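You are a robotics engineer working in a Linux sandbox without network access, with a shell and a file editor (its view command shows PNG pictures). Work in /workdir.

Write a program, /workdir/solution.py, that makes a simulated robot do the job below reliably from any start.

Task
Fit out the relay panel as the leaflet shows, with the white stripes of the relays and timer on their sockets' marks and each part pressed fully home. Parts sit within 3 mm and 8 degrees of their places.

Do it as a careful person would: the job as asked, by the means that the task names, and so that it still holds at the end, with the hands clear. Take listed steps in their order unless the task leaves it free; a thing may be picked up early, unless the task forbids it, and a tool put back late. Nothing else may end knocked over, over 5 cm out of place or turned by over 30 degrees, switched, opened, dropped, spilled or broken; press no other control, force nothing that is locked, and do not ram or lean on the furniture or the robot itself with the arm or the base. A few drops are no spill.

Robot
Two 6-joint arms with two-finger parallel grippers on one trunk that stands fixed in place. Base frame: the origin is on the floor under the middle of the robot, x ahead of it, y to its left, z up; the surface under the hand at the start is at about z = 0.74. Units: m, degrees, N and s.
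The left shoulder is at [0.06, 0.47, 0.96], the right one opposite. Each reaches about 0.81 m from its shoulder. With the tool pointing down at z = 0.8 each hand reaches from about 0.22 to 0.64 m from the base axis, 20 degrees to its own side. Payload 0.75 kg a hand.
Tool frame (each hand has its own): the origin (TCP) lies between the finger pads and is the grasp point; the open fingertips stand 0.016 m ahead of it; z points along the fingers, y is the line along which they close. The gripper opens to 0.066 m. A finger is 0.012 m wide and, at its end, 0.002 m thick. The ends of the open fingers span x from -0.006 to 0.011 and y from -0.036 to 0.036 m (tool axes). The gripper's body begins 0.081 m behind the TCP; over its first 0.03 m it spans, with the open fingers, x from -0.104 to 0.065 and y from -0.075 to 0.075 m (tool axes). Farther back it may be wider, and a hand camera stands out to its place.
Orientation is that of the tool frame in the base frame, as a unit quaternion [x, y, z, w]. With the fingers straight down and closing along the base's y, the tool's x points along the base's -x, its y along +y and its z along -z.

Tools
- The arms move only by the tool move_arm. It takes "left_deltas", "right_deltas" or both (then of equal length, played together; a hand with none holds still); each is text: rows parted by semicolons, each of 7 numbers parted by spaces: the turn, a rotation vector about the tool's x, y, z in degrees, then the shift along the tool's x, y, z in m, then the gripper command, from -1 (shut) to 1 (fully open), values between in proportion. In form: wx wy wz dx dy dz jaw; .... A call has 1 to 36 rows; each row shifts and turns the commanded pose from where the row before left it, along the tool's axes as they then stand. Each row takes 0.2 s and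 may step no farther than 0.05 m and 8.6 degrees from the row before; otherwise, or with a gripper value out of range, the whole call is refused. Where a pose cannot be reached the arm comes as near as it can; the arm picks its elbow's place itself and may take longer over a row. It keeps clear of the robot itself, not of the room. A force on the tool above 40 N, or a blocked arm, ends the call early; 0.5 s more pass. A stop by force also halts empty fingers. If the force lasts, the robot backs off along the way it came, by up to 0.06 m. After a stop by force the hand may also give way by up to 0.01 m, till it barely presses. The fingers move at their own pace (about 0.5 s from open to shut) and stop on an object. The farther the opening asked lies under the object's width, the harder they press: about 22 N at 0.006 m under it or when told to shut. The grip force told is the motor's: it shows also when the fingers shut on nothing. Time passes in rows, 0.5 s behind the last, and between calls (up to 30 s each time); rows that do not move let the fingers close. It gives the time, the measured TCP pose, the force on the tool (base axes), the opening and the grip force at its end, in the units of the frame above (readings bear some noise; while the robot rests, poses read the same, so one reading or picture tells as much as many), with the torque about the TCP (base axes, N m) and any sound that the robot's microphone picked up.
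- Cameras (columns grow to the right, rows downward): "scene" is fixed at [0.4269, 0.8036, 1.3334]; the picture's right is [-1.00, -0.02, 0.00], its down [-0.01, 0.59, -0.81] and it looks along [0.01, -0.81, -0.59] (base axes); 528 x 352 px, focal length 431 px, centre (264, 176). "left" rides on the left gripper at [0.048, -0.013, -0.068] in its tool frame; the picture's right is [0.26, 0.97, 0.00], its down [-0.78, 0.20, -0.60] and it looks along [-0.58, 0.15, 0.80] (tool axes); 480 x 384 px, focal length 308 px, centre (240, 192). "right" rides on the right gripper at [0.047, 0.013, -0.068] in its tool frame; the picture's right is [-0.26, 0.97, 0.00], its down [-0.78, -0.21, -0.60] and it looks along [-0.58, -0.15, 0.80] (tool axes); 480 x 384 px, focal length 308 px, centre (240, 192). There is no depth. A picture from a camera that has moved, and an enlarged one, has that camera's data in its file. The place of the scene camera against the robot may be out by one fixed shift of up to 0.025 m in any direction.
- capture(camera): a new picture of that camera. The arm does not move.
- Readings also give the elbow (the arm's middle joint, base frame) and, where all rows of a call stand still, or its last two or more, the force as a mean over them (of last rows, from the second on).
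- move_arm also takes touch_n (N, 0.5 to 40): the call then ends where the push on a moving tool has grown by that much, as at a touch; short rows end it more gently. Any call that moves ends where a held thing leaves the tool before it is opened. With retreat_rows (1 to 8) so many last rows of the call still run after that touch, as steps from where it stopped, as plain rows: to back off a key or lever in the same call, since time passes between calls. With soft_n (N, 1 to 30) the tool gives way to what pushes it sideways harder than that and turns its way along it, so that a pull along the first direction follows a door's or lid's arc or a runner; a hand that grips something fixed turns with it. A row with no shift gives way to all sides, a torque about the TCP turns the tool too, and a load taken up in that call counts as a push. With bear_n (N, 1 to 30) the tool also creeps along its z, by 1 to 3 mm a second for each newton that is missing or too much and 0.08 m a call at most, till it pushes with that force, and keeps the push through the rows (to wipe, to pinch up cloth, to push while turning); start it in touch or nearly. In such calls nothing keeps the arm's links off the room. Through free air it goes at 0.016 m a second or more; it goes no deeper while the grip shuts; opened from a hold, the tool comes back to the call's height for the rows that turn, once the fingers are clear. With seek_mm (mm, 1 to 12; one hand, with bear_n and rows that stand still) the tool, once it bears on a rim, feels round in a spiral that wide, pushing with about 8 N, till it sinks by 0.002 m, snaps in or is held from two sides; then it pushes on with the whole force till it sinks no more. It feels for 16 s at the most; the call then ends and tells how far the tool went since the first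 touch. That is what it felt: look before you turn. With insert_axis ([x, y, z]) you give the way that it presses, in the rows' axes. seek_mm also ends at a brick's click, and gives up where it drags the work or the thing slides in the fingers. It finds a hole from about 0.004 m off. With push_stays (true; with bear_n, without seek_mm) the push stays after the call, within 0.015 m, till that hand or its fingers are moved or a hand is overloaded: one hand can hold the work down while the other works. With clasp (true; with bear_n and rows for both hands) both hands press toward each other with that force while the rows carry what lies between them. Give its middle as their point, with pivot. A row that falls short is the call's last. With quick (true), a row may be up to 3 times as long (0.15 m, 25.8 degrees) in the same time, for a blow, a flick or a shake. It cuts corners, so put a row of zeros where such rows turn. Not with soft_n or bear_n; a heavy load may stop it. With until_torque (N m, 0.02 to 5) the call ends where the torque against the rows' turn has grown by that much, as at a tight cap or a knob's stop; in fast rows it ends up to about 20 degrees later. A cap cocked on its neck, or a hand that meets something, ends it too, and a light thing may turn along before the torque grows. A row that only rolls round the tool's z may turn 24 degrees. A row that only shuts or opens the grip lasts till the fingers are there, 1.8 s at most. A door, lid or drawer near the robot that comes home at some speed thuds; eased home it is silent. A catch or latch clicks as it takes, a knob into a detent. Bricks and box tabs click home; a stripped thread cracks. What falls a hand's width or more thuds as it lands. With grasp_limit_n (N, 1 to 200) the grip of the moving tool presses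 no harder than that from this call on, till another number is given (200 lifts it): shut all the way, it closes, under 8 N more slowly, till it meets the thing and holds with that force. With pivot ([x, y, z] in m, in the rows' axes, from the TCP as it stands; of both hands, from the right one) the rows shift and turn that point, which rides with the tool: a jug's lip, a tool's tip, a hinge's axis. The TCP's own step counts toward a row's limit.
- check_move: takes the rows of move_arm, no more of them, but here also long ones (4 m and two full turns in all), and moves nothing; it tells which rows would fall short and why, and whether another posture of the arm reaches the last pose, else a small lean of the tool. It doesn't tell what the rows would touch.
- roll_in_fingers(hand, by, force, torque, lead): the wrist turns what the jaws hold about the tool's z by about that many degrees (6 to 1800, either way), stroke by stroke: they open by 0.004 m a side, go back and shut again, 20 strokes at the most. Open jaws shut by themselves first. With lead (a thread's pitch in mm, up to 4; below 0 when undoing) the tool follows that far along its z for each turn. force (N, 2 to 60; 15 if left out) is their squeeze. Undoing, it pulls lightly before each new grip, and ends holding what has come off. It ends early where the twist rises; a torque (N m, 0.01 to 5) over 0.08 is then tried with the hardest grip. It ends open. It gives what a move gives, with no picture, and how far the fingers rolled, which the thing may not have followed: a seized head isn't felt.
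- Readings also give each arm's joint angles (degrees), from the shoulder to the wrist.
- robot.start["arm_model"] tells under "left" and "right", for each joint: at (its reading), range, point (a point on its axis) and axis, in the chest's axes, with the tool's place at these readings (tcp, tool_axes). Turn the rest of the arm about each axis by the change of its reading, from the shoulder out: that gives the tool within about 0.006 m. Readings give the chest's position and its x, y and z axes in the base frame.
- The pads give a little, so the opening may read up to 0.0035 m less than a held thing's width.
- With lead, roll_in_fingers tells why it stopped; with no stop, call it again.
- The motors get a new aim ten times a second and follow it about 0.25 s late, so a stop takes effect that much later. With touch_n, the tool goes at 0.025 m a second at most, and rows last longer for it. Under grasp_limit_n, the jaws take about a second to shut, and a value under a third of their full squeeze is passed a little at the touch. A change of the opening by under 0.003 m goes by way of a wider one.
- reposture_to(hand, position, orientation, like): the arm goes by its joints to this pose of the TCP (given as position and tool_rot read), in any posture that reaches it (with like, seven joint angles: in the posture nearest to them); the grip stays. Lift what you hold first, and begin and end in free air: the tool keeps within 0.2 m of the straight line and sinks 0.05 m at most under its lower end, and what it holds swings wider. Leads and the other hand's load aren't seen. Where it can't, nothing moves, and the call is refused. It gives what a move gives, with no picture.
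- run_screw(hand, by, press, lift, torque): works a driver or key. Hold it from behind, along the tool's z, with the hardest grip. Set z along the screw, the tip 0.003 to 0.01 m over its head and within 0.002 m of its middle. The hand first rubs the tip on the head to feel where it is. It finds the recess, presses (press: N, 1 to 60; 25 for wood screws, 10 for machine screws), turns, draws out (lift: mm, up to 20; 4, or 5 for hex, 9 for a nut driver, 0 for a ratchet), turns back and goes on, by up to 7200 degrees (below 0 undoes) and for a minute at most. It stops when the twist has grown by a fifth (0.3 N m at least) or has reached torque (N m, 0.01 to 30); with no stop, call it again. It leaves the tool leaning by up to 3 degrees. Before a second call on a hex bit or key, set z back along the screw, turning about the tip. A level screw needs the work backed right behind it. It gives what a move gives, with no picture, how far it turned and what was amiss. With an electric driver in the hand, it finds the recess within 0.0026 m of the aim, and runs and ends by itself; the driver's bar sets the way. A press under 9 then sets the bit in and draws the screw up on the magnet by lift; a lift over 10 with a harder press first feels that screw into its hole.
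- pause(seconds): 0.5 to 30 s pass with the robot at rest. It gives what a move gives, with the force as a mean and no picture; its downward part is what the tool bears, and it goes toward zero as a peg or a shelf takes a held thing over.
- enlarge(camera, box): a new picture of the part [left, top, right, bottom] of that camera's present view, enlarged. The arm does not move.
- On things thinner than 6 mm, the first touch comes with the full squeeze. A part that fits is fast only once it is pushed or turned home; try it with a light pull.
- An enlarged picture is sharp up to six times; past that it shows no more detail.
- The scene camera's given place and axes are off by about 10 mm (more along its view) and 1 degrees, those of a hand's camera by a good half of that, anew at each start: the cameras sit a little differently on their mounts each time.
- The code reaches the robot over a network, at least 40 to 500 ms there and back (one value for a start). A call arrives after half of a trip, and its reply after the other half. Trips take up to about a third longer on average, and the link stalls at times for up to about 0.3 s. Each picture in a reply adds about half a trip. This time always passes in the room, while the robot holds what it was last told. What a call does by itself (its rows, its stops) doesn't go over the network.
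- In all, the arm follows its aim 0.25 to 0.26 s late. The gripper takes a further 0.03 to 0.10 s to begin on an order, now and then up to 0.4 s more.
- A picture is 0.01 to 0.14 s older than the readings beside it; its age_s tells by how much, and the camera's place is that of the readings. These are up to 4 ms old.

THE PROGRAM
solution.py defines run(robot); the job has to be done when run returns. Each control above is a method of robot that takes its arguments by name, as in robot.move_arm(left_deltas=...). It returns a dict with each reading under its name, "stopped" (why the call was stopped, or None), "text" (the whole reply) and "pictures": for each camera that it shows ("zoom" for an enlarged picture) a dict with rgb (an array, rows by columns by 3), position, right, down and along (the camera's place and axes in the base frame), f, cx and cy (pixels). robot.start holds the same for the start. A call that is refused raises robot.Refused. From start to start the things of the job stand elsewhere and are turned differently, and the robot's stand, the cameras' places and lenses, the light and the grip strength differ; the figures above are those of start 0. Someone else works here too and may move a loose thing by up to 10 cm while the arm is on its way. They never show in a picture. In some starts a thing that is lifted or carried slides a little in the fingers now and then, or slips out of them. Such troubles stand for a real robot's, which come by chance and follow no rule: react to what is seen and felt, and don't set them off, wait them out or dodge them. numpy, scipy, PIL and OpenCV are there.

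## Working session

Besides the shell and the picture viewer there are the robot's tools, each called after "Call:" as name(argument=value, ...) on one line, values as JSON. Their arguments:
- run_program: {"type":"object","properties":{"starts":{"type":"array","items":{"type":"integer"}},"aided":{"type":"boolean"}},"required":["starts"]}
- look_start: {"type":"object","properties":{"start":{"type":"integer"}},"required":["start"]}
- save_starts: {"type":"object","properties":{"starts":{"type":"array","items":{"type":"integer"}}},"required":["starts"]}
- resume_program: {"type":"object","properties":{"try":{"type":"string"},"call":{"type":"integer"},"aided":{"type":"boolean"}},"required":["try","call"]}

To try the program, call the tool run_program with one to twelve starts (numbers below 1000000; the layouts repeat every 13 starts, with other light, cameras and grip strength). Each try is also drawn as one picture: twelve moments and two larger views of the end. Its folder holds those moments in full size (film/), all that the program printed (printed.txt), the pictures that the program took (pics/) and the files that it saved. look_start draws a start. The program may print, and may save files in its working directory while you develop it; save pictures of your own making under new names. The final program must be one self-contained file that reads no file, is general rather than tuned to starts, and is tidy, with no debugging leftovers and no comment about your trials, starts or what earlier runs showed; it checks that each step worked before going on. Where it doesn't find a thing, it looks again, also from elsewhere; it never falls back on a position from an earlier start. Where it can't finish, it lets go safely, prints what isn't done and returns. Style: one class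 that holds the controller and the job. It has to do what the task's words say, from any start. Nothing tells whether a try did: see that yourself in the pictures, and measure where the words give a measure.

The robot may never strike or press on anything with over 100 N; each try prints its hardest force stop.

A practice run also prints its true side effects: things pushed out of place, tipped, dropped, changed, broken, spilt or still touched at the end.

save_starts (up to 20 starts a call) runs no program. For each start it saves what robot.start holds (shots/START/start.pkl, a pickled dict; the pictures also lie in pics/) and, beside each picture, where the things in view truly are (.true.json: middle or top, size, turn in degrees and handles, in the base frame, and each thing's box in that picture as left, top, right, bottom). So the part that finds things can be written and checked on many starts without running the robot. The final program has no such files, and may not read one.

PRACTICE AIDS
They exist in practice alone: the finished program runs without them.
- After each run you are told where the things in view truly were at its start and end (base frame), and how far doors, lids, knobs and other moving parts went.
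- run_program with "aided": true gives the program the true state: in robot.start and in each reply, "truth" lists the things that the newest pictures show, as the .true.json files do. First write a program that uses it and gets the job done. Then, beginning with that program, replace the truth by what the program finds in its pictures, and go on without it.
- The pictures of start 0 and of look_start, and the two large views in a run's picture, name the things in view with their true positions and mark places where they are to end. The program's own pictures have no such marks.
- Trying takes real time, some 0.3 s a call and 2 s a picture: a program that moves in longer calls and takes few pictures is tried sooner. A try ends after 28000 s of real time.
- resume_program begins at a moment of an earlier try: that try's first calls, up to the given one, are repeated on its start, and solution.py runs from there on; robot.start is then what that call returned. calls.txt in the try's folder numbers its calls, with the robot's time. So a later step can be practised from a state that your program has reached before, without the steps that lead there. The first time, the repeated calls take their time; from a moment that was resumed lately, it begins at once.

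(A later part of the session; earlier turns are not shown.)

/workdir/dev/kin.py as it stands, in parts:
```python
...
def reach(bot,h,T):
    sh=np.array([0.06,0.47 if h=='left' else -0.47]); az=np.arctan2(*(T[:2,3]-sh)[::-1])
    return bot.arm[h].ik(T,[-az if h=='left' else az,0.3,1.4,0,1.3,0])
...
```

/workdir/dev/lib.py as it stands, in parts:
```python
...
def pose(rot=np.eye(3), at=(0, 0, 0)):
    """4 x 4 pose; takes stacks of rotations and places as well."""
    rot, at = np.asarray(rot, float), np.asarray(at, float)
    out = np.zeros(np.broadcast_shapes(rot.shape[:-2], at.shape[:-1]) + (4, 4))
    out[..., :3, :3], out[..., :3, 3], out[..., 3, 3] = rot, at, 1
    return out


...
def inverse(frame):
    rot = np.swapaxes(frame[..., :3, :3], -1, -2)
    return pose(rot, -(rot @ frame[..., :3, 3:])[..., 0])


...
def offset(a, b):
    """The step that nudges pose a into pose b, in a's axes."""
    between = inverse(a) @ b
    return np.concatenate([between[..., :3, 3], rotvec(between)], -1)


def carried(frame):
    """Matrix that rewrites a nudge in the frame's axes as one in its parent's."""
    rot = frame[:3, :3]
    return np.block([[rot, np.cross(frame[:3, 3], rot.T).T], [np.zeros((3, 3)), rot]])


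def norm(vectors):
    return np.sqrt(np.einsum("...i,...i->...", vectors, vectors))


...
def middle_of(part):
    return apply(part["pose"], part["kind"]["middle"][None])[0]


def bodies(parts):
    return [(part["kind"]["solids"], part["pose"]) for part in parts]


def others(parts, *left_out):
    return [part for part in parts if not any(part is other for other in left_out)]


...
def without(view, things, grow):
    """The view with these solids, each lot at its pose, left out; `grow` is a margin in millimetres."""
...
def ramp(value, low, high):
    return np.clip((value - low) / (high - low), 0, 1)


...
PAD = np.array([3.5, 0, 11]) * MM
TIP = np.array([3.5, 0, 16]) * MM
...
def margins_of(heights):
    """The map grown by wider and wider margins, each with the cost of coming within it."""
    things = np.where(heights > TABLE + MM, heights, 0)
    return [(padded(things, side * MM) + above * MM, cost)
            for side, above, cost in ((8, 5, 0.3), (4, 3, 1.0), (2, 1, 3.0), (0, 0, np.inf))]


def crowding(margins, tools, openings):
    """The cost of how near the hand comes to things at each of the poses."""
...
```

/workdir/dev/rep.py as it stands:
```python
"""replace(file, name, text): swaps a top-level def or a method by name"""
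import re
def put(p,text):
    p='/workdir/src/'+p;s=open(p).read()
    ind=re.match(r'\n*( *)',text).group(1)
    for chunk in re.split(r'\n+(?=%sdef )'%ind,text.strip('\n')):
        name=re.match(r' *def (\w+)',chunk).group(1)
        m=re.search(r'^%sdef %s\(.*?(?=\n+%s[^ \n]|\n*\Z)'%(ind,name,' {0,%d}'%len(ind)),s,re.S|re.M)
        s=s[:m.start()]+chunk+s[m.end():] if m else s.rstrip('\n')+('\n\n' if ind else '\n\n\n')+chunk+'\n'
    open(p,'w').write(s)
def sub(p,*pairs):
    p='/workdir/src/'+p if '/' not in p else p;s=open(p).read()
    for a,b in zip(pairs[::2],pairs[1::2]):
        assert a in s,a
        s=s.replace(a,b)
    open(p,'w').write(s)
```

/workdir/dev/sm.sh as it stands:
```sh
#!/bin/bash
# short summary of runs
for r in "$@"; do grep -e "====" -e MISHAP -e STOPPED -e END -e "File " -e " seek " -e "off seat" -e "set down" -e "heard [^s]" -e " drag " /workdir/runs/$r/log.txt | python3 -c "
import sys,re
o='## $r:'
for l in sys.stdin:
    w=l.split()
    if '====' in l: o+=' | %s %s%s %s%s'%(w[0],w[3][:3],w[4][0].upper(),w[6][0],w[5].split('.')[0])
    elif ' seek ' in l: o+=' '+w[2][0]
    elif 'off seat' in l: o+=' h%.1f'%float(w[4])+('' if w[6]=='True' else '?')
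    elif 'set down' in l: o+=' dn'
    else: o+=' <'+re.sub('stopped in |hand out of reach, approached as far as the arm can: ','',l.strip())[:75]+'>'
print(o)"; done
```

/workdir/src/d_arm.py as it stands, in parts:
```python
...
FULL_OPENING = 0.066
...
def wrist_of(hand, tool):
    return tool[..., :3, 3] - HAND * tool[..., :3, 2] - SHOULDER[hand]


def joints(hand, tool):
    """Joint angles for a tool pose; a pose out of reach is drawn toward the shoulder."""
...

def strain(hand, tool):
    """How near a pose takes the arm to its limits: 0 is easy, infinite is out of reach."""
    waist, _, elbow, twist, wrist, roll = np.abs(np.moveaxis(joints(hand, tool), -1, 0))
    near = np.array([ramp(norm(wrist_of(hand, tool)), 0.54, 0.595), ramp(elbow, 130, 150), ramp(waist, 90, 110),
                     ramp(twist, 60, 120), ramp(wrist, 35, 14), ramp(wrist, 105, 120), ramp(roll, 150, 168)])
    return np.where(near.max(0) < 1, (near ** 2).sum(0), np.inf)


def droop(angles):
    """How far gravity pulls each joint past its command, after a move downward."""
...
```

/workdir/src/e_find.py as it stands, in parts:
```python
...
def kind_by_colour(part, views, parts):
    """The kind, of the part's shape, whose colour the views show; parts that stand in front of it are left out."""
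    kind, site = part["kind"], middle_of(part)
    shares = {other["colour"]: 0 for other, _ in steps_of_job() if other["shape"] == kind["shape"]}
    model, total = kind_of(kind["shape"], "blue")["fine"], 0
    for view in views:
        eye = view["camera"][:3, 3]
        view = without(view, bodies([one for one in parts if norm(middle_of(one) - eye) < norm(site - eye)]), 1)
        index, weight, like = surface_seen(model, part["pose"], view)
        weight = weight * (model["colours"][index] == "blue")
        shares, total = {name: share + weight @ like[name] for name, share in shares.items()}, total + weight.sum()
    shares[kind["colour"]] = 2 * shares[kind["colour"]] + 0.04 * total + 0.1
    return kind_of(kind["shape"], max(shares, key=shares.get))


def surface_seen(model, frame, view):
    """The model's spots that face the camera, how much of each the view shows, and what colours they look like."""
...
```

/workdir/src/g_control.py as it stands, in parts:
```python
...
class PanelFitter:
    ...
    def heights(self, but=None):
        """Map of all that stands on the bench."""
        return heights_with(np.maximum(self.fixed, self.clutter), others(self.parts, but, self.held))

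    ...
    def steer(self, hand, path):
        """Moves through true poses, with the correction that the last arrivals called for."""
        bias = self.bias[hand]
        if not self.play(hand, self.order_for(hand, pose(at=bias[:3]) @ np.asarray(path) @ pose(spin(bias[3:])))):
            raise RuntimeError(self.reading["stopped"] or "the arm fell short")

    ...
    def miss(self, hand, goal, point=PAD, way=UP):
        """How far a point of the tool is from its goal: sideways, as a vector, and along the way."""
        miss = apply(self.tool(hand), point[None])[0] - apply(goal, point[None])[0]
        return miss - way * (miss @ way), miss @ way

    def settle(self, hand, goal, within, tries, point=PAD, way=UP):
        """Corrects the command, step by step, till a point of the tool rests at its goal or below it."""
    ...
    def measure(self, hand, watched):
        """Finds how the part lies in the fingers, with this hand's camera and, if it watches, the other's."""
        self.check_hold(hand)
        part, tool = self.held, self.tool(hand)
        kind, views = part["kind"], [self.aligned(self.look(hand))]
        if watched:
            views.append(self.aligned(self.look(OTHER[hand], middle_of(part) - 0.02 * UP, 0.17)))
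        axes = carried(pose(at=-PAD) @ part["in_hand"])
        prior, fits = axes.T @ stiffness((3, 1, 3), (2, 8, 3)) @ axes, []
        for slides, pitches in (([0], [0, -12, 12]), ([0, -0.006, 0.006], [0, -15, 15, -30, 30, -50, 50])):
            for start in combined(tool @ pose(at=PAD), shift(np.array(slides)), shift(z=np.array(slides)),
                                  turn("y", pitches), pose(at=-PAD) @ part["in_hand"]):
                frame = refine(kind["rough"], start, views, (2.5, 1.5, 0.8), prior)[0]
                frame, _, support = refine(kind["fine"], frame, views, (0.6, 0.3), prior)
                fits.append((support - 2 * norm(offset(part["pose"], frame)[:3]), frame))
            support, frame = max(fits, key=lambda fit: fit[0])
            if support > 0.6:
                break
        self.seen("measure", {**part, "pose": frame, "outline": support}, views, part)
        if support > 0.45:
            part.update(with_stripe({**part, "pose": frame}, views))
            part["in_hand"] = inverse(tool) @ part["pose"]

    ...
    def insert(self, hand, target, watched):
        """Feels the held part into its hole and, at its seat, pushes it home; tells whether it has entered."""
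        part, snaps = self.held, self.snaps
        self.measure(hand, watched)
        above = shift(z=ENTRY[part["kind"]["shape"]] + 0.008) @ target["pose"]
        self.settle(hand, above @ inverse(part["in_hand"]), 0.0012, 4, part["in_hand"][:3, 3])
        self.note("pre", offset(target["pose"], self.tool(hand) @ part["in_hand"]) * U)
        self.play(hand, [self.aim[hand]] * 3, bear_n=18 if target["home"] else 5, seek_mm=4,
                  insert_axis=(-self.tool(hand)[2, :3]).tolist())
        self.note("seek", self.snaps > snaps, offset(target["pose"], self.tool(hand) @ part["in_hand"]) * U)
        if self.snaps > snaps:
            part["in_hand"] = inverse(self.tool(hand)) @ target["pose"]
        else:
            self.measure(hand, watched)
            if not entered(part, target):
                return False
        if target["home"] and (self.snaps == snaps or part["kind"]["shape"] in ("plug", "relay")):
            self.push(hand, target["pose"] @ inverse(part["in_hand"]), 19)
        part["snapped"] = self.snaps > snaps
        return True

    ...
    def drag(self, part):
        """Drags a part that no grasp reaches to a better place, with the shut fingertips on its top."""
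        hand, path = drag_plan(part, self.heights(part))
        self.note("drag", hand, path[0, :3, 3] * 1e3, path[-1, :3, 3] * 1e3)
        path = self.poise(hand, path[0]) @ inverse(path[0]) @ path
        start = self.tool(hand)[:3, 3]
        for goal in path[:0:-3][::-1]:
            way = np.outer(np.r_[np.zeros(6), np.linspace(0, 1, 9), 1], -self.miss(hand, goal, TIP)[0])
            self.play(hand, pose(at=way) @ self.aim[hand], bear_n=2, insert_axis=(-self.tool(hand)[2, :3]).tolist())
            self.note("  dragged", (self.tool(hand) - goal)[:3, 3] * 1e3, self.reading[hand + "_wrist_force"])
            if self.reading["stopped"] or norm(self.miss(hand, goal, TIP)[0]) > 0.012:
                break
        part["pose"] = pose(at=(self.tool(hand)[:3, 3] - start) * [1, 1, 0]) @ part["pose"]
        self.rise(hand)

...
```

View /workdir/view/a.png

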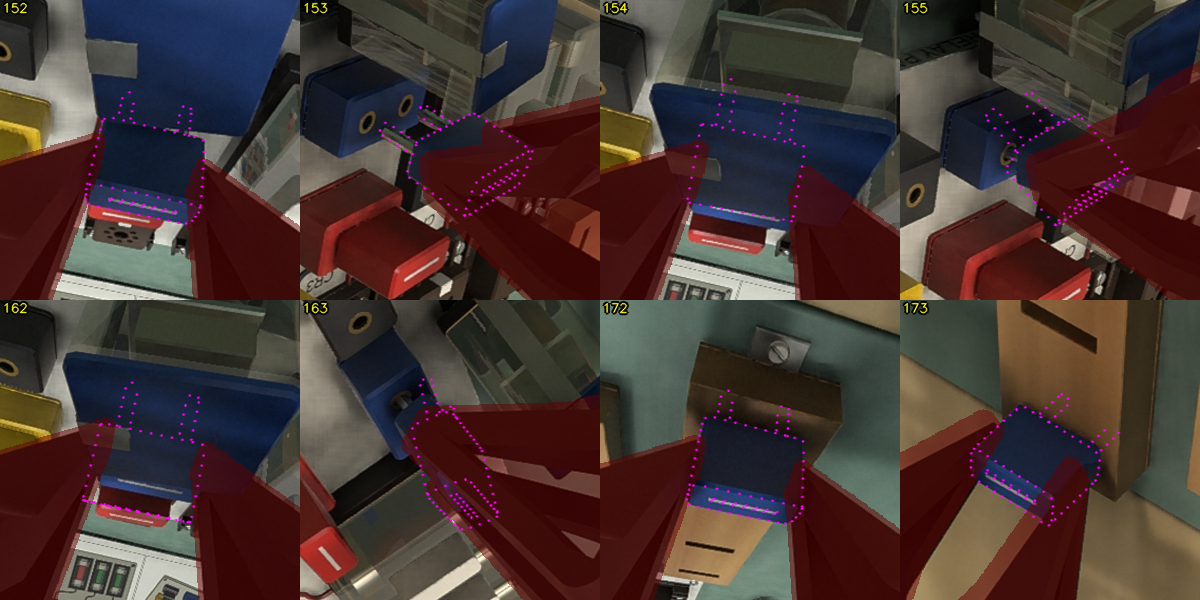

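```bash
cd /workdir/dev && cat > t_tmp.py <<'EOF'
from rep import *
put('d_arm.py','''
def strain(hand, tool):
    """How near a pose takes the arm to its limits: 0 is easy, infinite is out of reach."""
    waist, shoulder, elbow, twist, wrist, roll = np.moveaxis(joints(hand, tool), -1, 0)
    near = np.array([ramp(norm(wrist_of(hand, tool)), 0.54, 0.595), ramp(np.abs(waist), 90, 110),
                     ramp(shoulder, 63, 69.5), ramp(elbow, 130, 150), ramp(np.abs(twist), 60, 120),
                     ramp(wrist, 35, 14), ramp(wrist, 105, 120), ramp(np.abs(roll), 150, 168)])
    return np.where(near.max(0) < 1, (near ** 2).sum(0), np.inf)
''')
put('e_find.py','''
def unblocked(view, site, parts):
    """The view without those of the parts that may hide the site from it."""
    eye = view["camera"][:3, 3]
    return without(view, bodies([part for part in parts if norm(middle_of(part) - eye) < norm(site - eye)]), 1)
''')
sub('e_find.py','''        eye = view["camera"][:3, 3]
        view = without(view, bodies([one for one in parts if norm(middle_of(one) - eye) < norm(site - eye)]), 1)
        index, weight, like = surface_seen(model, part["pose"], view)
''','''        index, weight, like = surface_seen(model, part["pose"], unblocked(view, site, parts))
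''')
sub('g_control.py','''        axes = carried(pose(at=-PAD) @ part["in_hand"])
''','''        views = [unblocked(view, middle_of(part), others(self.parts, part)) for view in views]
        axes = carried(pose(at=-PAD) @ part["in_hand"])
''','''        if support > 0.45:
            part.update''','''        if support > 0.45 + 0.1 * ramp(norm(offset(part["pose"], frame)[3:]), 0.1, 0.3):
            part.update''',
'''        self.settle(hand, above @ inverse(part["in_hand"]), 0.0012, 4, part["in_hand"][:3, 3])
''','''        self.steer(hand, [above @ inverse(part["in_hand"])] * 2)
        self.settle(hand, above @ inverse(part["in_hand"]), 0.0012, 4, part["in_hand"][:3, 3])
''',
'''norm(self.miss(hand, goal, TIP)[0]) > 0.012''','''norm(self.miss(hand, goal, TIP)[0]) > 0.018''')
put('g_control.py','''
    def widest(self, tool, opening, part):
        """The opening, made wider where there is room for that; at a cover the fingertips stay over its top."""
        more = np.array([0.014, 0.007, 0]) * (0.3 if part["kind"]["shape"] == "cover" else 1)
        openings = np.minimum(opening + more, FULL_OPENING)
        return openings[crowding(margins_of(self.heights(part))[1:], np.array([tool] * 3), openings).argmin()]
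''')
EOF
python3 t_tmp.py && python3 build.py x_base.py && ls sv | head -40 && time python3 t_plan.py $(ls sv | grep parts | sed 's/.parts//' | head -14)
```

```text
26.pkl
27.pkl
28.pkl
29.pkl
31.npy
31.parts
31.pkl
32.pkl
33.pkl
35.pkl
39.npy
39.parts
39.pkl
40.npy
40.parts
40.pkl
48.npy
48.parts
48.pkl
54.npy
54.parts
54.pkl
55.npy
55.parts
55.pkl
56.npy
56.parts
56.pkl
57.npy
57.parts
57.pkl
58.npy
58.parts
58.pkl
59.npy
59.parts
59.pkl
60.npy
60.parts
60.pkl
== 31 5 [0.53 0.06] greF r 4.1 20>18 stand| greF l 0.1 6>6 | greF r 4.8 30>30 stand| greF l 0.1 6>6 | redF l 0.9 24>20 | greC r 3.6 nan>0 stand| greC l 0.1 6>6 | greC r 3.7 12>12 stand| greC l 0.1 6>6 | greC r 3.6 54>54 | redP l 0.8 31>30 | yelP l 3.1 36>36 | bluP l 0.3 18>18 | blaP l 0.9 30>30 | greR* l 10.0 42>42 lie| bluR l 0.2 18>18 | oraR l 1.8 18>18 | bluR l 1.7 42>42 | greR r 2.3 36>54 | 25s 19
== 39 0 [0.54 0.06] greR* l 5.8 18>12 lie| greF r 4.3 10>6 stand| greF l 0.5 18>18 | greF r 8.5 48>24 stand| greF l 0.3 10>6 | redF r 4.7 25>24 stand| redF l 0.5 18>18 | greC l 0.0 6>6 | greC r 3.6 0>0 stand| greC l 0.1 6>6 | greC r 3.8 0>0 stand| greC l 0.1 12>12 | redP l 1.0 30>30 | yelP r 0.7 30>30 | bluP l 1.0 24>24 | blaP l 7.7 48>48 hole| blaP l 1.3 30>30 | bluR l 0.3 24>24 | oraR l 1.2 30>30 | bluR l 5.8 18>18 hole| bluR l 2.0 54>54 | greR r 1.6 36>54 | 23s 22
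== 40 1 [ 0.54 -0.04] greF r 3.5 6>32 | greF r 2.4 25>32 | redF r 0.6 12>20 | greC r 3.0 42>42 | greC r 1.4 36>36 | greC r 0.8 30>30 | redP r 3.4 48>48 | yelP FAIL | bluP l 7.0 36>36 stand| bluP r 0.1 12>12 | blaP l 9.1 19>6 lie| blaP r 1.4 48>42 | bluR l 1.8 36>36 | oraR l 6.9 nan>0 lie| oraR r 2.9 30>60 | bluR l 7.9 48>42 stand| bluR r 1.2 42>42 | greR l 6.3 11>12 stand| greR r 0.6 24>24 | 24s 19
== 48 9 [ 0.53 -0.14] greF r 0.5 12>20 | greF r 0.6 28>14 | redF r 0.3 6>6 | bluP* r 7.4 29>42 lie| greC r 0.4 24>24 | greC r 0.1 12>12 | greC r 0.1 12>12 | redP r 0.0 0>0 | yelP r 0.1 12>12 | bluP r 1.6 48>42 | blaP r 1.9 42>42 | bluR r 1.5 42>42 | oraR r 1.3 36>36 | bluR l 5.8 36>54 hole| bluR r 1.0 36>36 | greR l 11.1 45>54 hole| greR r 0.9 36>36 | 19s 17
== 54 2 [0.53 0.16] greF l 4.9 38>34 | greF r 7.3 39>36 stand| greF l 0.1 6>6 | redF r 3.7 14>12 stand| redF l 0.1 6>6 | greC l -0.0 nan>0 | greC l 1.8 36>36 | greC l 4.3 48>48 | redP l 0.1 12>12 | yelP l 0.5 24>24 | bluP l 0.0 0>0 | blaP l 0.1 12>12 | bluR l 4.5 36>36 hole| bluR l 0.1 6>6 | oraR l 2.4 18>18 | bluR l 6.2 36>36 hole| bluR l 0.4 24>24 | greR l 1.1 36>36 | 24s 18
== 55 3 [0.53 0.06] greF l 0.3 nan>0 | greF l 0.1 12>12 | redF l 0.2 14>12 | greC l 0.8 30>30 | greC r 3.6 6>6 stand| greC l 0.0 0>0 | greC r 3.1 54>54 | redP l 0.9 30>30 | yelP l 2.9 48>48 | bluP l 0.7 24>24 | blaP l 0.9 30>30 | bluR l 5.2 nan>0 lie| bluR l 1.2 54>36 | oraR l 1.7 42>42 | bluR l 7.5 12>12 lie| bluR l 3.4 42>48 | greR l 8.0 35>36 stand| greR r 1.8 42>42 | 23s 18
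== 56 4 [0.53 0.07] greF r 4.1 10>6 stand| greF l 0.5 18>18 | greF r 4.6 20>18 stand| greF l 0.5 18>18 | redF l 0.7 25>24 | greC l -0.0 nan>0 | greC r 3.5 6>6 stand| greC l 0.0 6>6 | greC r 3.3 54>54 | redP l 0.8 30>30 | yelP l 2.0 42>42 | bluP l 1.1 36>36 | blaP l 10.5 24>24 lie| blaP r 1.4 48>42 | bluR l 1.2 36>54 | oraR l 0.9 30>30 | bluR l 8.8 48>48 | greR l 7.3 0>0 stand| greR r 1.8 48>48 | 21s 19
== 57 5 [0.52 0.06] greF r 4.1 20>18 stand| greF l 0.1 6>6 | greF r 4.7 31>30 stand| greF l 0.1 6>6 | redF l 1.1 24>20 | greC r 3.6 0>0 stand| greC l 0.1 6>6 | greC r 3.6 12>12 stand| greC l 0.1 6>6 | greC r 3.6 54>54 | redP l 0.7 31>30 | yelP l 2.8 36>36 | bluP l 0.2 17>18 | blaP l 0.8 30>30 | greR* l 9.9 42>42 lie| bluR l 0.2 18>18 | oraR l 1.6 18>18 | bluR l 1.8 36>36 | greR r 2.4 36>54 | 24s 19
== 58 6 [0.49 0.11] greF l 0.0 6>6 | greF r 3.6 6>6 stand| greF l 0.0 6>6 | redF l 5.5 0>0 stand| redF l 0.0 6>6 | greC l 0.0 6>6 | greC r 3.7 6>6 stand| greC l 0.0 0>0 | greC r 4.3 54>54 | redP l 8.6 48>48 hole| redP l 0.1 12>12 | yelP l 1.1 17>18 | bluP l 0.0 0>0 | blaP l 0.2 18>18 | bluR l 0.0 6>6 | oraR l 0.3 18>18 | bluR l 4.7 24>24 hole| bluR l 0.4 24>24 | greR l 11.8 24>24 lie| greR l 6.0 42>48 hole| greR l 1.3 42>42 | 27s 21
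== 59 7 [ 0.48 -0.19] greF r 0.3 nan>0 | greF r 0.3 0>0 | redF r 2.3 25>10 | greC r -0.0 nan>0 | greC r 0.1 12>12 | greC r 0.4 12>12 | redP r 0.0 0>0 | yelP r 0.0 0>0 | bluP r 0.4 18>18 | blaP r 5.3 48>48 | greR* r 8.2 51>30 hole| bluR l 5.2 36>36 hole| bluR r 0.7 30>30 | oraR r 10.2 42>42 hole| oraR r 1.3 36>36 | bluR l 6.9 54>54 hole| bluR r 0.8 30>30 | greR r 0.2 18>18 | 29s 18
== 60 8 [0.48 0.06] greF l 0.3 0>0 | greF r 3.1 12>41 | redF r 1.7 24>33 | greC l 0.1 12>12 | greC r 2.4 48>48 | greC r 1.8 36>36 | redP l 1.3 24>24 | yelP l 0.8 30>30 | bluP l 0.1 12>12 | blaP l 0.4 24>24 | bluR l 0.6 30>30 | oraR l 0.5 24>24 | bluR r 6.7 54>54 | greR r 1.0 36>36 | 16s 14
== 61 9 [ 0.53 -0.14] greF r 0.5 6>17 | greF r 0.5 23>10 | redF r 0.0 6>6 | greC r 0.4 24>24 | greC r 0.1 12>12 | greC r 0.0 6>6 | redP r 0.0 0>0 | yelP r 0.1 12>12 | bluP r 5.6 23>54 | blaP r 1.9 42>42 | bluR r 1.4 42>42 | oraR r 1.3 36>36 | bluR l 5.8 36>54 hole| bluR r 1.0 36>36 | greR l 11.7 42>66 hole| greR r 0.9 36>36 | 19s 16
== 62 10 [ 0.48 -0.09] greF r 0.5 12>20 | greF r 0.4 10>10 | redF r 0.0 6>6 | greC r 0.6 24>24 | greC r 0.2 12>12 | greC r 0.5 18>18 | redP l 6.2 30>30 stand| redP r 0.0 0>0 | yelP r 0.7 24>24 | bluP r 1.4 36>36 | blaP r 3.4 48>48 | bluR l 1.4 42>42 | oraR l 6.3 42>42 hole| oraR r 1.1 36>36 | bluR l 6.0 36>36 hole| bluR r 1.1 36>36 | greR r 1.2 6>6 | 23s 17
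== 63 11 [0.58 0.01] greF r 4.0 6>6 stand| greF l 0.4 12>14 | greF r 6.2 22>6 stand| greF l 0.5 12>20 | redF r 2.2 25>33 | greC r 3.8 6>6 stand| greC l 0.2 18>18 | greC r 4.0 6>6 stand| greC l 0.4 24>24 | greC r 5.0 30>30 stand| greC l 1.0 30>30 | redP l 7.2 48>42 lie| redP r 1.7 42>48 | yelP r 2.5 48>48 | bluP l 3.3 48>48 | blaP r 0.5 30>30 | bluR l 1.7 41>42 | oraR l 7.9 48>42 hole| oraR l 3.1 54>54 | bluR FAIL | greR l 11.0 42>48 stand| greR r 1.8 42>42 | 26s 22/workdir/dev/t_plan.py:2: RuntimeWarning: invalid value encountered in arccos
  tl=lambda T:np.degrees(np.arccos(-T[2,2]))

real	5m23.147s
user	5m14.087s
sys	0m8.782s
```

Call:
run_program(starts=[73,74,75,76,77,80,83], aided=true)

```text
start 73: the program ran to its end; ended at 1396 s after 693 calls; force stops 0; side effects: none; picture: runs/028_start73/film.png
truly, at the start (base frame, m): blue topped relay middle [0.602, -0.068, 0.772], turned 153.0 degrees; orange relay middle [0.612, 0.234, 0.772], turned -34.0 degrees; blue topped relay middle [0.582, 0.069, 0.772], turned -20.0 degrees; grey timer middle [0.33, 0.059, 0.774], turned -161.0 degrees; green fuse middle [0.526, -0.25, 0.747], turned 65.0 degrees; green fuse middle [0.369, 0.211, 0.747], turned 108.0 degrees; red fuse middle [0.275, -0.17, 0.747], turned -17.0 degrees; clear fuse cover middle [0.341, -0.259, 0.758], turned 6.0 degrees; clear fuse cover middle [0.326, -0.047, 0.758], turned 14.0 degrees; clear fuse cover middle [0.637, -0.15, 0.758], turned 42.0 degrees; red link plug middle [0.621, 0.16, 0.759], turned -109.0 degrees; yellow link plug middle [0.396, 0.374, 0.759], turned 127.0 degrees; blue link plug middle [0.309, 0.333, 0.759], turned -75.0 degrees; black link plug middle [0.485, 0.215, 0.759], turned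 33.0 degrees; new blue coil middle [0.435, -0.36, 0.753], turned -82.0 degrees; leaflet middle [0.777, 0.15, 0.873], turned -94.0 degrees
truly, at the end (base frame, m): blue topped relay middle [0.528, 0.029, 0.785], turned -90.0 degrees; orange relay middle [0.53, 0.091, 0.784], turned -90.0 degrees; blue topped relay middle [0.53, 0.153, 0.784], turned -90.0 degrees; grey timer middle [0.529, -0.033, 0.787], turned -90.0 degrees; red fuse middle [0.439, 0.082, 0.77], turned 90.0 degrees; clear fuse cover middle [0.438, 0.122, 0.776], turned -90.0 degrees; clear fuse cover middle [0.438, 0.162, 0.776], turned 90.0 degrees; clear fuse cover middle [0.438, 0.082, 0.776], turned 90.0 degrees; red link plug middle [0.462, 0.024, 0.771], turned -90.0 degrees; yellow link plug middle [0.462, -0.036, 0.771], turned -90.0 degrees; blue link plug middle [0.418, 0.024, 0.771], turned 90.0 degrees; black link plug middle [0.418, -0.036, 0.771], turned -90.0 degrees; grey arc cover middle [0.45, -0.52, 0.83], turned -90.0 degrees; red armature middle [0.45, -0.52, 0.812], turned -90.0 degrees; white coil retainer middle [0.45, -0.52, 0.79], turned -90.0 degrees; burnt coil middle [0.45, -0.52, 0.773], turned -90.0 degrees
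green fuse: the part isn't where it was
All parts are fitted.

start 74: the program ran to its end; ended at 4892 s after 1559 calls; force stops 0; side effects: none; picture: runs/028_start74/film.png
truly, at the start (base frame, m): blue topped relay middle [0.517, 0.228, 0.756], turned 22.0 degrees; orange relay middle [0.346, 0.078, 0.772], turned -147.0 degrees; blue topped relay middle [0.397, -0.061, 0.772], turned -126.0 degrees; grey timer middle [0.574, 0.024, 0.768], turned 0.0 degrees; green fuse middle [0.427, -0.147, 0.752], turned 125.0 degrees; green fuse middle [0.386, -0.424, 0.747], turned -137.0 degrees; red fuse middle [0.291, -0.246, 0.747], turned 97.0 degrees; clear fuse cover middle [0.546, -0.463, 0.758], turned 102.0 degrees; clear fuse cover middle [0.391, -0.279, 0.758], turned -45.0 degrees; clear fuse cover middle [0.611, -0.329, 0.758], turned -117.0 degrees; red link plug middle [0.309, -0.133, 0.759], turned -26.0 degrees; yellow link plug middle [0.349, -0.082, 0.759], turned -101.0 degrees; blue link plug middle [0.514, 0.012, 0.749], turned -22.0 degrees; black link plug middle [0.665, -0.153, 0.759], turned -8.0 degrees; blue work shirt middle [0.517, 0.423, 0.784], its own corners (two of the hem, then the upper outer ends) [[0.423, 0.415, 0.744], [0.527, 0.442, 0.742], [0.436, 0.294, 0.752], [0.448, 0.482, 0.741]], the middle of its top edge [0.627, 0.391, 0.744], 12% lying open
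truly, at the end (base frame, m): blue topped relay middle [0.517, 0.228, 0.756], turned 22.0 degrees; orange relay middle [0.579, -0.109, 0.785], turned -90.0 degrees; blue topped relay middle [0.58, -0.047, 0.785], turned -90.0 degrees; grey timer middle [0.574, 0.024, 0.768], turned 0.0 degrees; green fuse middle [0.489, -0.078, 0.77], turned 90.0 degrees; green fuse middle [0.489, -0.038, 0.77], turned 90.0 degrees; red fuse middle [0.489, -0.118, 0.77], turned -90.0 degrees; clear fuse cover middle [0.488, -0.078, 0.776], turned -90.0 degrees; clear fuse cover middle [0.488, -0.118, 0.776], turned 90.0 degrees; clear fuse cover middle [0.488, -0.038, 0.777], turned -90.0 degrees; red link plug middle [0.512, -0.176, 0.771], turned 90.0 degrees; yellow link plug middle [0.512, -0.236, 0.771], turned 90.0 degrees; blue link plug middle [0.468, -0.176, 0.771], turned 90.0 degrees; black link plug middle [0.468, -0.236, 0.771], turned 90.0 degrees; new blue coil middle [0.485, -0.56, 0.753], turned -82.0 degrees; grey arc cover middle [0.5, -0.72, 0.83], turned -90.0 degrees

start 75: the program ran to its end; ended at 1510 s after 748 calls; force stops 0; side effects: none; picture: runs/028_start75/film.png
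truly, at the start (base frame, m): blue topped relay middle [0.705, 0.198, 0.772], turned 76.0 degrees; orange relay middle [0.637, 0.074, 0.772], turned -100.0 degrees; blue topped relay middle [0.411, 0.063, 0.772], turned -178.0 degrees; grey timer middle [0.316, 0.065, 0.774], turned 133.0 degrees; green fuse middle [0.609, -0.378, 0.747], turned -120.0 degrees; green fuse middle [0.311, -0.441, 0.747], turned 139.0 degrees; red fuse middle [0.359, -0.325, 0.747], turned -9.0 degrees; clear fuse cover middle [0.357, -0.078, 0.758], turned 89.0 degrees; clear fuse cover middle [0.506, -0.325, 0.758], turned -152.0 degrees; clear fuse cover middle [0.631, -0.271, 0.758], turned 173.0 degrees; red link plug middle [0.617, 0.135, 0.759], turned -179.0 degrees; yellow link plug middle [0.587, -0.122, 0.759], turned 149.0 degrees; blue link plug middle [0.3, 0.169, 0.759], turned -135.0 degrees; black link plug middle [0.634, -0.039, 0.759], turned -71.0 degrees
truly, at the end (base frame, m): blue topped relay middle [0.53, -0.121, 0.785], turned -90.0 degrees; orange relay middle [0.53, -0.059, 0.785], turned -90.0 degrees; blue topped relay middle [0.529, 0.004, 0.785], turned -90.0 degrees; grey timer middle [0.53, -0.183, 0.787], turned -90.0 degrees; green fuse middle [0.439, 0.012, 0.77], turned -90.0 degrees; green fuse middle [0.439, -0.028, 0.77], turned -90.0 degrees; red fuse middle [0.439, -0.068, 0.77], turned 90.0 degrees; clear fuse cover middle [0.438, -0.028, 0.776], turned 90.0 degrees; clear fuse cover middle [0.438, -0.068, 0.776], turned 90.0 degrees; clear fuse cover middle [0.438, 0.012, 0.776], turned -90.0 degrees; red link plug middle [0.462, -0.126, 0.771], turned -90.0 degrees; yellow link plug middle [0.462, -0.186, 0.77], turned 90.0 degrees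; blue link plug middle [0.418, -0.126, 0.771], turned -90.0 degrees; black link plug middle [0.418, -0.186, 0.771], turned -90.0 degrees; blue work shirt middle [0.467, 0.473, 0.784], its own corners (two of the hem, then the upper outer ends) [[0.373, 0.465, 0.744], [0.477, 0.492, 0.742], [0.386, 0.344, 0.752], [0.398, 0.532, 0.741]], the middle of its top edge [0.577, 0.441, 0.744], 12% lying open; grey arc cover middle [0.45, -0.67, 0.83], turned -90.0 degrees
All parts are fitted.

start 76: the program ran to its end; ended at 2578 s after 1158 calls; force stops 0; side effects: none; picture: runs/028_start76/film.png
truly, at the start (base frame, m): blue topped relay middle [0.476, 0.066, 0.772], turned 147.0 degrees; orange relay middle [0.544, 0.375, 0.756], turned 64.0 degrees; blue topped relay middle [0.35, 0.154, 0.772], turned -117.0 degrees; grey timer middle [0.652, 0.376, 0.756], turned -16.0 degrees; green fuse middle [0.539, -0.128, 0.747], turned 89.0 degrees; green fuse middle [0.407, -0.166, 0.747], turned 35.0 degrees; red fuse middle [0.587, -0.295, 0.747], turned 16.0 degrees; clear fuse cover middle [0.446, -0.26, 0.758], turned 11.0 degrees; clear fuse cover middle [0.637, -0.187, 0.758], turned -86.0 degrees; clear fuse cover middle [0.454, -0.384, 0.758], turned -91.0 degrees; red link plug middle [0.436, 0.3, 0.759], turned 126.0 degrees; yellow link plug middle [0.654, -0.14, 0.759], turned 74.0 degrees; blue link plug middle [0.722, 0.298, 0.759], turned -64.0 degrees; black link plug middle [0.481, -0.007, 0.759], turned -111.0 degrees; new blue coil middle [0.535, -0.41, 0.753], turned -82.0 degrees
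truly, at the end (base frame, m): blue topped relay middle [0.629, 0.103, 0.785], turned -90.0 degrees; orange relay middle [0.63, 0.041, 0.784], turned -90.0 degrees; blue topped relay middle [0.313, 0.18, 0.756], turned -123.0 degrees; grey timer middle [0.629, -0.083, 0.787], turned -90.0 degrees; green fuse middle [0.539, 0.072, 0.77], turned -90.0 degrees; green fuse middle [0.539, 0.112, 0.77], turned -90.0 degrees; red fuse middle [0.539, 0.032, 0.77], turned 90.0 degrees; clear fuse cover middle [0.538, 0.112, 0.776], turned 90.0 degrees; clear fuse cover middle [0.538, 0.032, 0.776], turned -90.0 degrees; clear fuse cover middle [0.538, 0.072, 0.776], turned 90.0 degrees; red link plug middle [0.562, -0.026, 0.771], turned -90.0 degrees; yellow link plug middle [0.562, -0.086, 0.771], turned 90.0 degrees; blue link plug middle [0.518, -0.026, 0.77], turned -90.0 degrees; black link plug middle [0.518, -0.086, 0.771], turned -90.0 degrees; grey arc cover middle [0.55, -0.57, 0.83], turned -90.0 degrees; red armature middle [0.55, -0.57, 0.812], turned -90.0 degrees
green fuse: the jaws didn't shut on the part as they should
Not fitted: blue relay

start 77: the program ran to its end; ended at 1657 s after 834 calls; force stops 0; side effects: none; picture: runs/028_start77/film.png
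truly, at the start (base frame, m): blue topped relay middle [0.363, 0.265, 0.772], turned -129.0 degrees; orange relay middle [0.545, 0.375, 0.756], turned -116.0 degrees; blue topped relay middle [0.469, 0.212, 0.777], turned -90.0 degrees; grey timer middle [0.631, 0.119, 0.774], turned -74.0 degrees; green fuse middle [0.604, -0.156, 0.747], turned -13.0 degrees; green fuse middle [0.583, -0.335, 0.747], turned -177.0 degrees; red fuse middle [0.397, -0.136, 0.747], turned -13.0 degrees; clear fuse cover middle [0.407, 0.015, 0.758], turned -134.0 degrees; clear fuse cover middle [0.645, -0.261, 0.758], turned 4.0 degrees; red link plug middle [0.671, 0.293, 0.759], turned -103.0 degrees; yellow link plug middle [0.652, -0.128, 0.759], turned 77.0 degrees; blue link plug middle [0.465, 0.15, 0.759], turned -25.0 degrees; black link plug middle [0.312, 0.066, 0.759], turned 125.0 degrees; grey arc cover middle [0.5, -0.57, 0.83], turned -90.0 degrees; white coil retainer middle [0.5, -0.57, 0.79], turned -90.0 degrees; burnt coil middle [0.5, -0.57, 0.773], turned -90.0 degrees
truly, at the end (base frame, m): blue topped relay middle [0.58, -0.021, 0.785], turned -90.0 degrees; orange relay middle [0.58, 0.041, 0.784], turned -90.0 degrees; blue topped relay middle [0.58, 0.103, 0.785], turned -90.0 degrees; grey timer middle [0.58, -0.082, 0.787], turned -90.0 degrees; green fuse middle [0.489, 0.072, 0.77], turned -90.0 degrees; green fuse middle [0.489, 0.112, 0.77], turned -90.0 degrees; red fuse middle [0.489, 0.032, 0.77], turned 90.0 degrees; clear fuse cover middle [0.488, 0.112, 0.776], turned -90.0 degrees; clear fuse cover middle [0.488, 0.032, 0.776], turned 90.0 degrees; clear fuse cover middle [0.488, 0.072, 0.776], turned 90.0 degrees; red link plug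 middle [0.512, -0.026, 0.771], turned -90.0 degrees; yellow link plug middle [0.512, -0.086, 0.771], turned 90.0 degrees; blue link plug middle [0.468, -0.026, 0.771], turned -90.0 degrees; black link plug middle [0.468, -0.086, 0.771], turned 90.0 degrees; grey arc cover middle [0.5, -0.57, 0.83], turned -90.0 degrees; red armature middle [0.5, -0.57, 0.812], turned -90.0 degrees
All parts are fitted.

start 80: the program ran to its end; ended at 1637 s after 822 calls; force stops 0; side effects: none; picture: runs/028_start80/film.png
truly, at the start (base frame, m): blue topped relay middle [0.698, 0.194, 0.772], turned -180.0 degrees; orange relay middle [0.637, 0.227, 0.772], turned 25.0 degrees; blue topped relay middle [0.717, 0.364, 0.772], turned 73.0 degrees; grey timer middle [0.351, 0.212, 0.774], turned 149.0 degrees; green fuse middle [0.491, -0.079, 0.755], turned 92.0 degrees; green fuse middle [0.658, -0.086, 0.747], turned 166.0 degrees; red fuse middle [0.604, -0.207, 0.747], turned 167.0 degrees; clear fuse cover middle [0.658, 0.066, 0.758], turned -11.0 degrees; clear fuse cover middle [0.377, -0.15, 0.758], turned 111.0 degrees; clear fuse cover middle [0.328, 0.094, 0.758], turned 93.0 degrees; red link plug middle [0.359, 0.354, 0.759], turned 137.0 degrees; yellow link plug middle [0.412, 0.28, 0.759], turned -50.0 degrees; blue link plug middle [0.478, 0.316, 0.759], turned -114.0 degrees; black link plug middle [0.609, 0.295, 0.759], turned -1.0 degrees; new blue coil middle [0.485, -0.26, 0.753], turned -82.0 degrees; grey arc cover middle [0.5, -0.42, 0.83], turned -90.0 degrees
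truly, at the end (base frame, m): blue topped relay middle [0.579, 0.129, 0.785], turned -90.0 degrees; orange relay middle [0.58, 0.191, 0.785], turned -90.0 degrees; blue topped relay middle [0.579, 0.253, 0.785], turned -90.0 degrees; grey timer middle [0.58, 0.067, 0.787], turned -90.0 degrees; green fuse middle [0.489, 0.222, 0.77], turned -90.0 degrees; red fuse middle [0.489, 0.182, 0.77], turned -90.0 degrees; clear fuse cover middle [0.488, 0.182, 0.776], turned -90.0 degrees; clear fuse cover middle [0.488, 0.222, 0.776], turned 90.0 degrees; clear fuse cover middle [0.488, 0.262, 0.776], turned -90.0 degrees; red link plug middle [0.512, 0.124, 0.771], turned -90.0 degrees; yellow link plug middle [0.512, 0.064, 0.771], turned 90.0 degrees; blue link plug middle [0.468, 0.124, 0.77], turned 90.0 degrees; black link plug middle [0.468, 0.064, 0.771], turned -90.0 degrees; grey arc cover middle [0.5, -0.42, 0.83], turned -90.0 degrees; red armature middle [0.5, -0.42, 0.812], turned -90.0 degrees; white coil retainer middle [0.5, -0.42, 0.79], turned -90.0 degrees
red fuse: the part isn't where it was
All parts are fitted.

start 83: the program ran to its end; ended at 2982 s after 1532 calls; force stops 0; side effects: none; picture: runs/028_start83/film.png
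truly, at the start (base frame, m): blue topped relay middle [0.322, 0.125, 0.772], turned 57.0 degrees; orange relay middle [0.354, 0.022, 0.772], turned 92.0 degrees; blue topped relay middle [0.397, 0.39, 0.772], turned 51.0 degrees; grey timer middle [0.688, 0.125, 0.756], turned 177.0 degrees; green fuse middle [0.648, -0.148, 0.747], turned -70.0 degrees; green fuse middle [0.564, -0.107, 0.747], turned 65.0 degrees; red fuse middle [0.428, -0.045, 0.752], turned 104.0 degrees; clear fuse cover middle [0.562, -0.179, 0.758], turned 102.0 degrees; clear fuse cover middle [0.641, -0.079, 0.758], turned 178.0 degrees; clear fuse cover middle [0.544, -0.256, 0.758], turned 167.0 degrees; red link plug middle [0.618, 0.214, 0.762], turned 0.0 degrees; yellow link plug middle [0.383, 0.144, 0.759], turned 27.0 degrees; blue link plug middle [0.446, 0.204, 0.759], turned 46.0 degrees; black link plug middle [0.353, 0.222, 0.759], turned 50.0 degrees; new blue coil middle [0.485, -0.36, 0.753], turned -82.0 degrees; grey arc cover middle [0.5, -0.52, 0.83], turned -90.0 degrees
truly, at the end (base frame, m): blue topped relay middle [0.58, 0.029, 0.784], turned -90.0 degrees; orange relay middle [0.58, 0.091, 0.785], turned -90.0 degrees; blue topped relay middle [0.58, 0.153, 0.784], turned -90.0 degrees; grey timer middle [0.365, -0.095, 0.756], turned -40.0 degrees; clear fuse cover middle [0.488, 0.122, 0.776], turned -90.0 degrees; clear fuse cover middle [0.488, 0.082, 0.776], turned 90.0 degrees; clear fuse cover middle [0.488, 0.162, 0.776], turned 90.0 degrees; red link plug middle [0.512, 0.024, 0.771], turned -90.0 degrees; yellow link plug middle [0.512, -0.036, 0.771], turned 90.0 degrees; blue link plug middle [0.468, 0.024, 0.771], turned 90.0 degrees;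 black link plug middle [0.468, -0.036, 0.771], turned -90.0 degrees; grey arc cover middle [0.5, -0.52, 0.83], turned -90.0 degrees; red armature middle [0.5, -0.52, 0.812], turned -90.0 degrees; white coil retainer middle [0.5, -0.52, 0.79], turned -90.0 degrees; burnt coil middle [0.5, -0.52, 0.773], turned -90.0 degrees; blue work shirt middle [0.517, 0.623, 0.784], its own corners (two of the hem, then the upper outer ends) [[0.423, 0.615, 0.744], [0.527, 0.642, 0.742], [0.436, 0.494, 0.752], [0.448, 0.682, 0.741]], the middle of its top edge [0.627, 0.591, 0.744], 12% lying open
grey cover: the part isn't where it was
black plug: the part isn't where it was
blue relay: the part isn't where it was
grey relay: the part doesn't go in
grey relay: the part doesn't go in
grey relay: the part doesn't go in
grey relay: the part doesn't go in
grey relay: the part doesn't go in
grey relay: the part doesn't go in
grey relay: the part doesn't go in
grey relay: the part doesn't go in
grey relay: the part doesn't go in
grey relay: the part isn't where it was
grey relay: the part doesn't go in
Not fitted: grey relay
```

```bash
cd /workdir; dev/sm.sh 028_start74 028_start76 028_start83 | cut -c1-3000
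```

```text
## 028_start74: | 718 greF r0 T h-0.0 | 797 greF r0 T h0.1 | 854 redF r0 T h0.9 | 917 greC r0 T h0.2 | 984 greC r0 T h0.3 | 1048 greC r0 T h0.4 | 1101 redP r0 T h0.1 | 1173 yelP r0 T h-0.0 | 1246 bluP r4 <1262 heard pop> T h0.7 | 1318 blaP r1 T h-0.1 | 1401 bluR r1 F h-0.2 | 1486 oraR r1 F h0.3 <2028 STOPPED None ['right row 5 (row 5: joint 5 at its end (1 is at the sho> <2030 STOPPED None ['right row 1 (row 1: joint 5 at its end (1 is at the sho> <2032 STOPPED None ['right row 1 (row 1: joint 5 at its end (1 is at the sho> <2032 OUTER MISHAP the arm fell short> | 4891 greR l9 <4891 [' File "solution.py", line 2028, in work', ' File "solution.py", line> <4891 END cpu 898 real 4357 home 12>
## 028_start76: | 414 greF r3 dn | 456 greF l0 <477 MISHAP the jaws didn't shut on the part as they should> | 539 greF l0 T h0.1 | 600 greF r8 dn | 663 greF l0 T h0.0 | 709 redF r2 T h0.4 | 763 greC r3 dn | 812 greC l0 T h0.3 | 874 greC r4 dn | 926 greC l0 T h0.2 | 981 greC r4 dn | 1041 greC l0 T h0.6 | 1089 redP l7 dn | 1138 redP r6 dn | 1197 redP r1 T h0.2 | 1275 yelP r2 T h0.1 | 1340 bluP l3 F h1.9? h0.3 | 1450 blaP r0 T h0.6 | 1519 bluR l1 T h0.2 | 1606 oraR l12 dn | 1657 oraR l7 F | 1730 oraR l3 T h-0.3 | 1820 bluR linf <1820 drag left [351.5 156. 820.8] [344.5 135. 820.8]> | 1861 bluR linf <1861 drag left [333.5 120. 788.9] [319.5 106. 788.9]> | 1906 bluR linf <1906 drag left [323.5 112. 787.6] [316.5 126. 787.6]> | 1952 bluR linf <1952 drag left [315.5 124. 787.2] [308.5 138. 787.2]> | 1997 bluR linf <1997 drag left [307.5 134. 787.5] [321.5 148. 787.5]> | 2040 bluR linf <2040 drag left [315.5 142. 790. ] [308.5 156. 790. ]> | 2079 bluR linf <2079 drag left [311.5 148. 789.3] [325.5 162. 789.3]> | 2119 bluR linf <2119 drag left [317.5 154. 789.7] [310.5 168. 789.7]>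 | 2159 bluR linf <2159 drag left [311.5 162. 790.1] [325.5 176. 790.1]> | 2198 bluR linf <2198 drag left [313.5 168. 791.3] [306.5 182. 791.3]> | 2238 bluR linf <2238 drag left [309.5 170. 790.2] [323.5 184. 790.2]> | 2277 bluR linf <2277 drag left [311.5 174. 790.1] [325.5 188. 790.1]> | 2314 bluR linf <2314 drag left [309.5 174. 789.4] [323.5 188. 789.4]> | 2352 bluR linf <2352 drag left [311.5 178. 791.4] [325.5 192. 791.4]> | 2389 greR l14 dn | 2446 greR l8 dn | 2495 greR r1 T h0.3 <2578 END cpu 318 real 2294 home 13>
## 028_start83: | 389 greF r4 dn | 436 greF l0 T h-0.1 | 500 greF r4 dn | 585 greF l0 T h0.1 | 640 redF l0 T h0.1 | 702 greC r3 dn | 761 greC l0 T h0.2 | 819 greC r3 dn | 878 greC l0 T h0.7 | 923 greC r3 <929 MISHAP the part isn't where it was> | 937 greC r4 dn | 1021 greC l0 T h0.6 | 1082 redP l0 F h0.1 | 1155 yelP l2 F h0.1 | 1218 bluP l0 F h0.3 | 1286 blaP l0 <1296 MISHAP the part isn't where it was> | 1360 blaP l3 F h0.1 | 1428 greR l10 dn | 1486 bluR l0 T h-0.5 | 1561 oraR l1 F h0.7? h-0.2 | 1666 bluR l1 <1678 MISHAP the part isn't where it was> | 1752 bluR l5 T h-0.5 | 1825 greR r2 <1878 MISHAP the part doesn't go in> | 1912 greR r2 <1974 MISHAP the part doesn't go in> | 2004 greR r5 <2064 MISHAP the part doesn't go in> | 2098 greR r4 <2171 MISHAP the part doesn't go in> | 2201 greR r6 dn | 2259 greR r2 <2312 MISHAP the part doesn't go in> | 2336 greR r4 <2405 MISHAP the part doesn't go in> | 2443 greR r5 <2492 MISHAP the part doesn't go in> | 2532 greR r5 <2622 MISHAP the part doesn't go in> | 2651 greR r6 dn | 2708 greR r2 <2761 MISHAP the part doesn't go in> | 2801 greR r10 <2813 MISHAP the part isn't where it was> | 2839 greR r6 dn | 2896 greR r2 <2951 MISHAP the part doesn't go in> <2982 END cpu 208 real 2629 home 13>
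```

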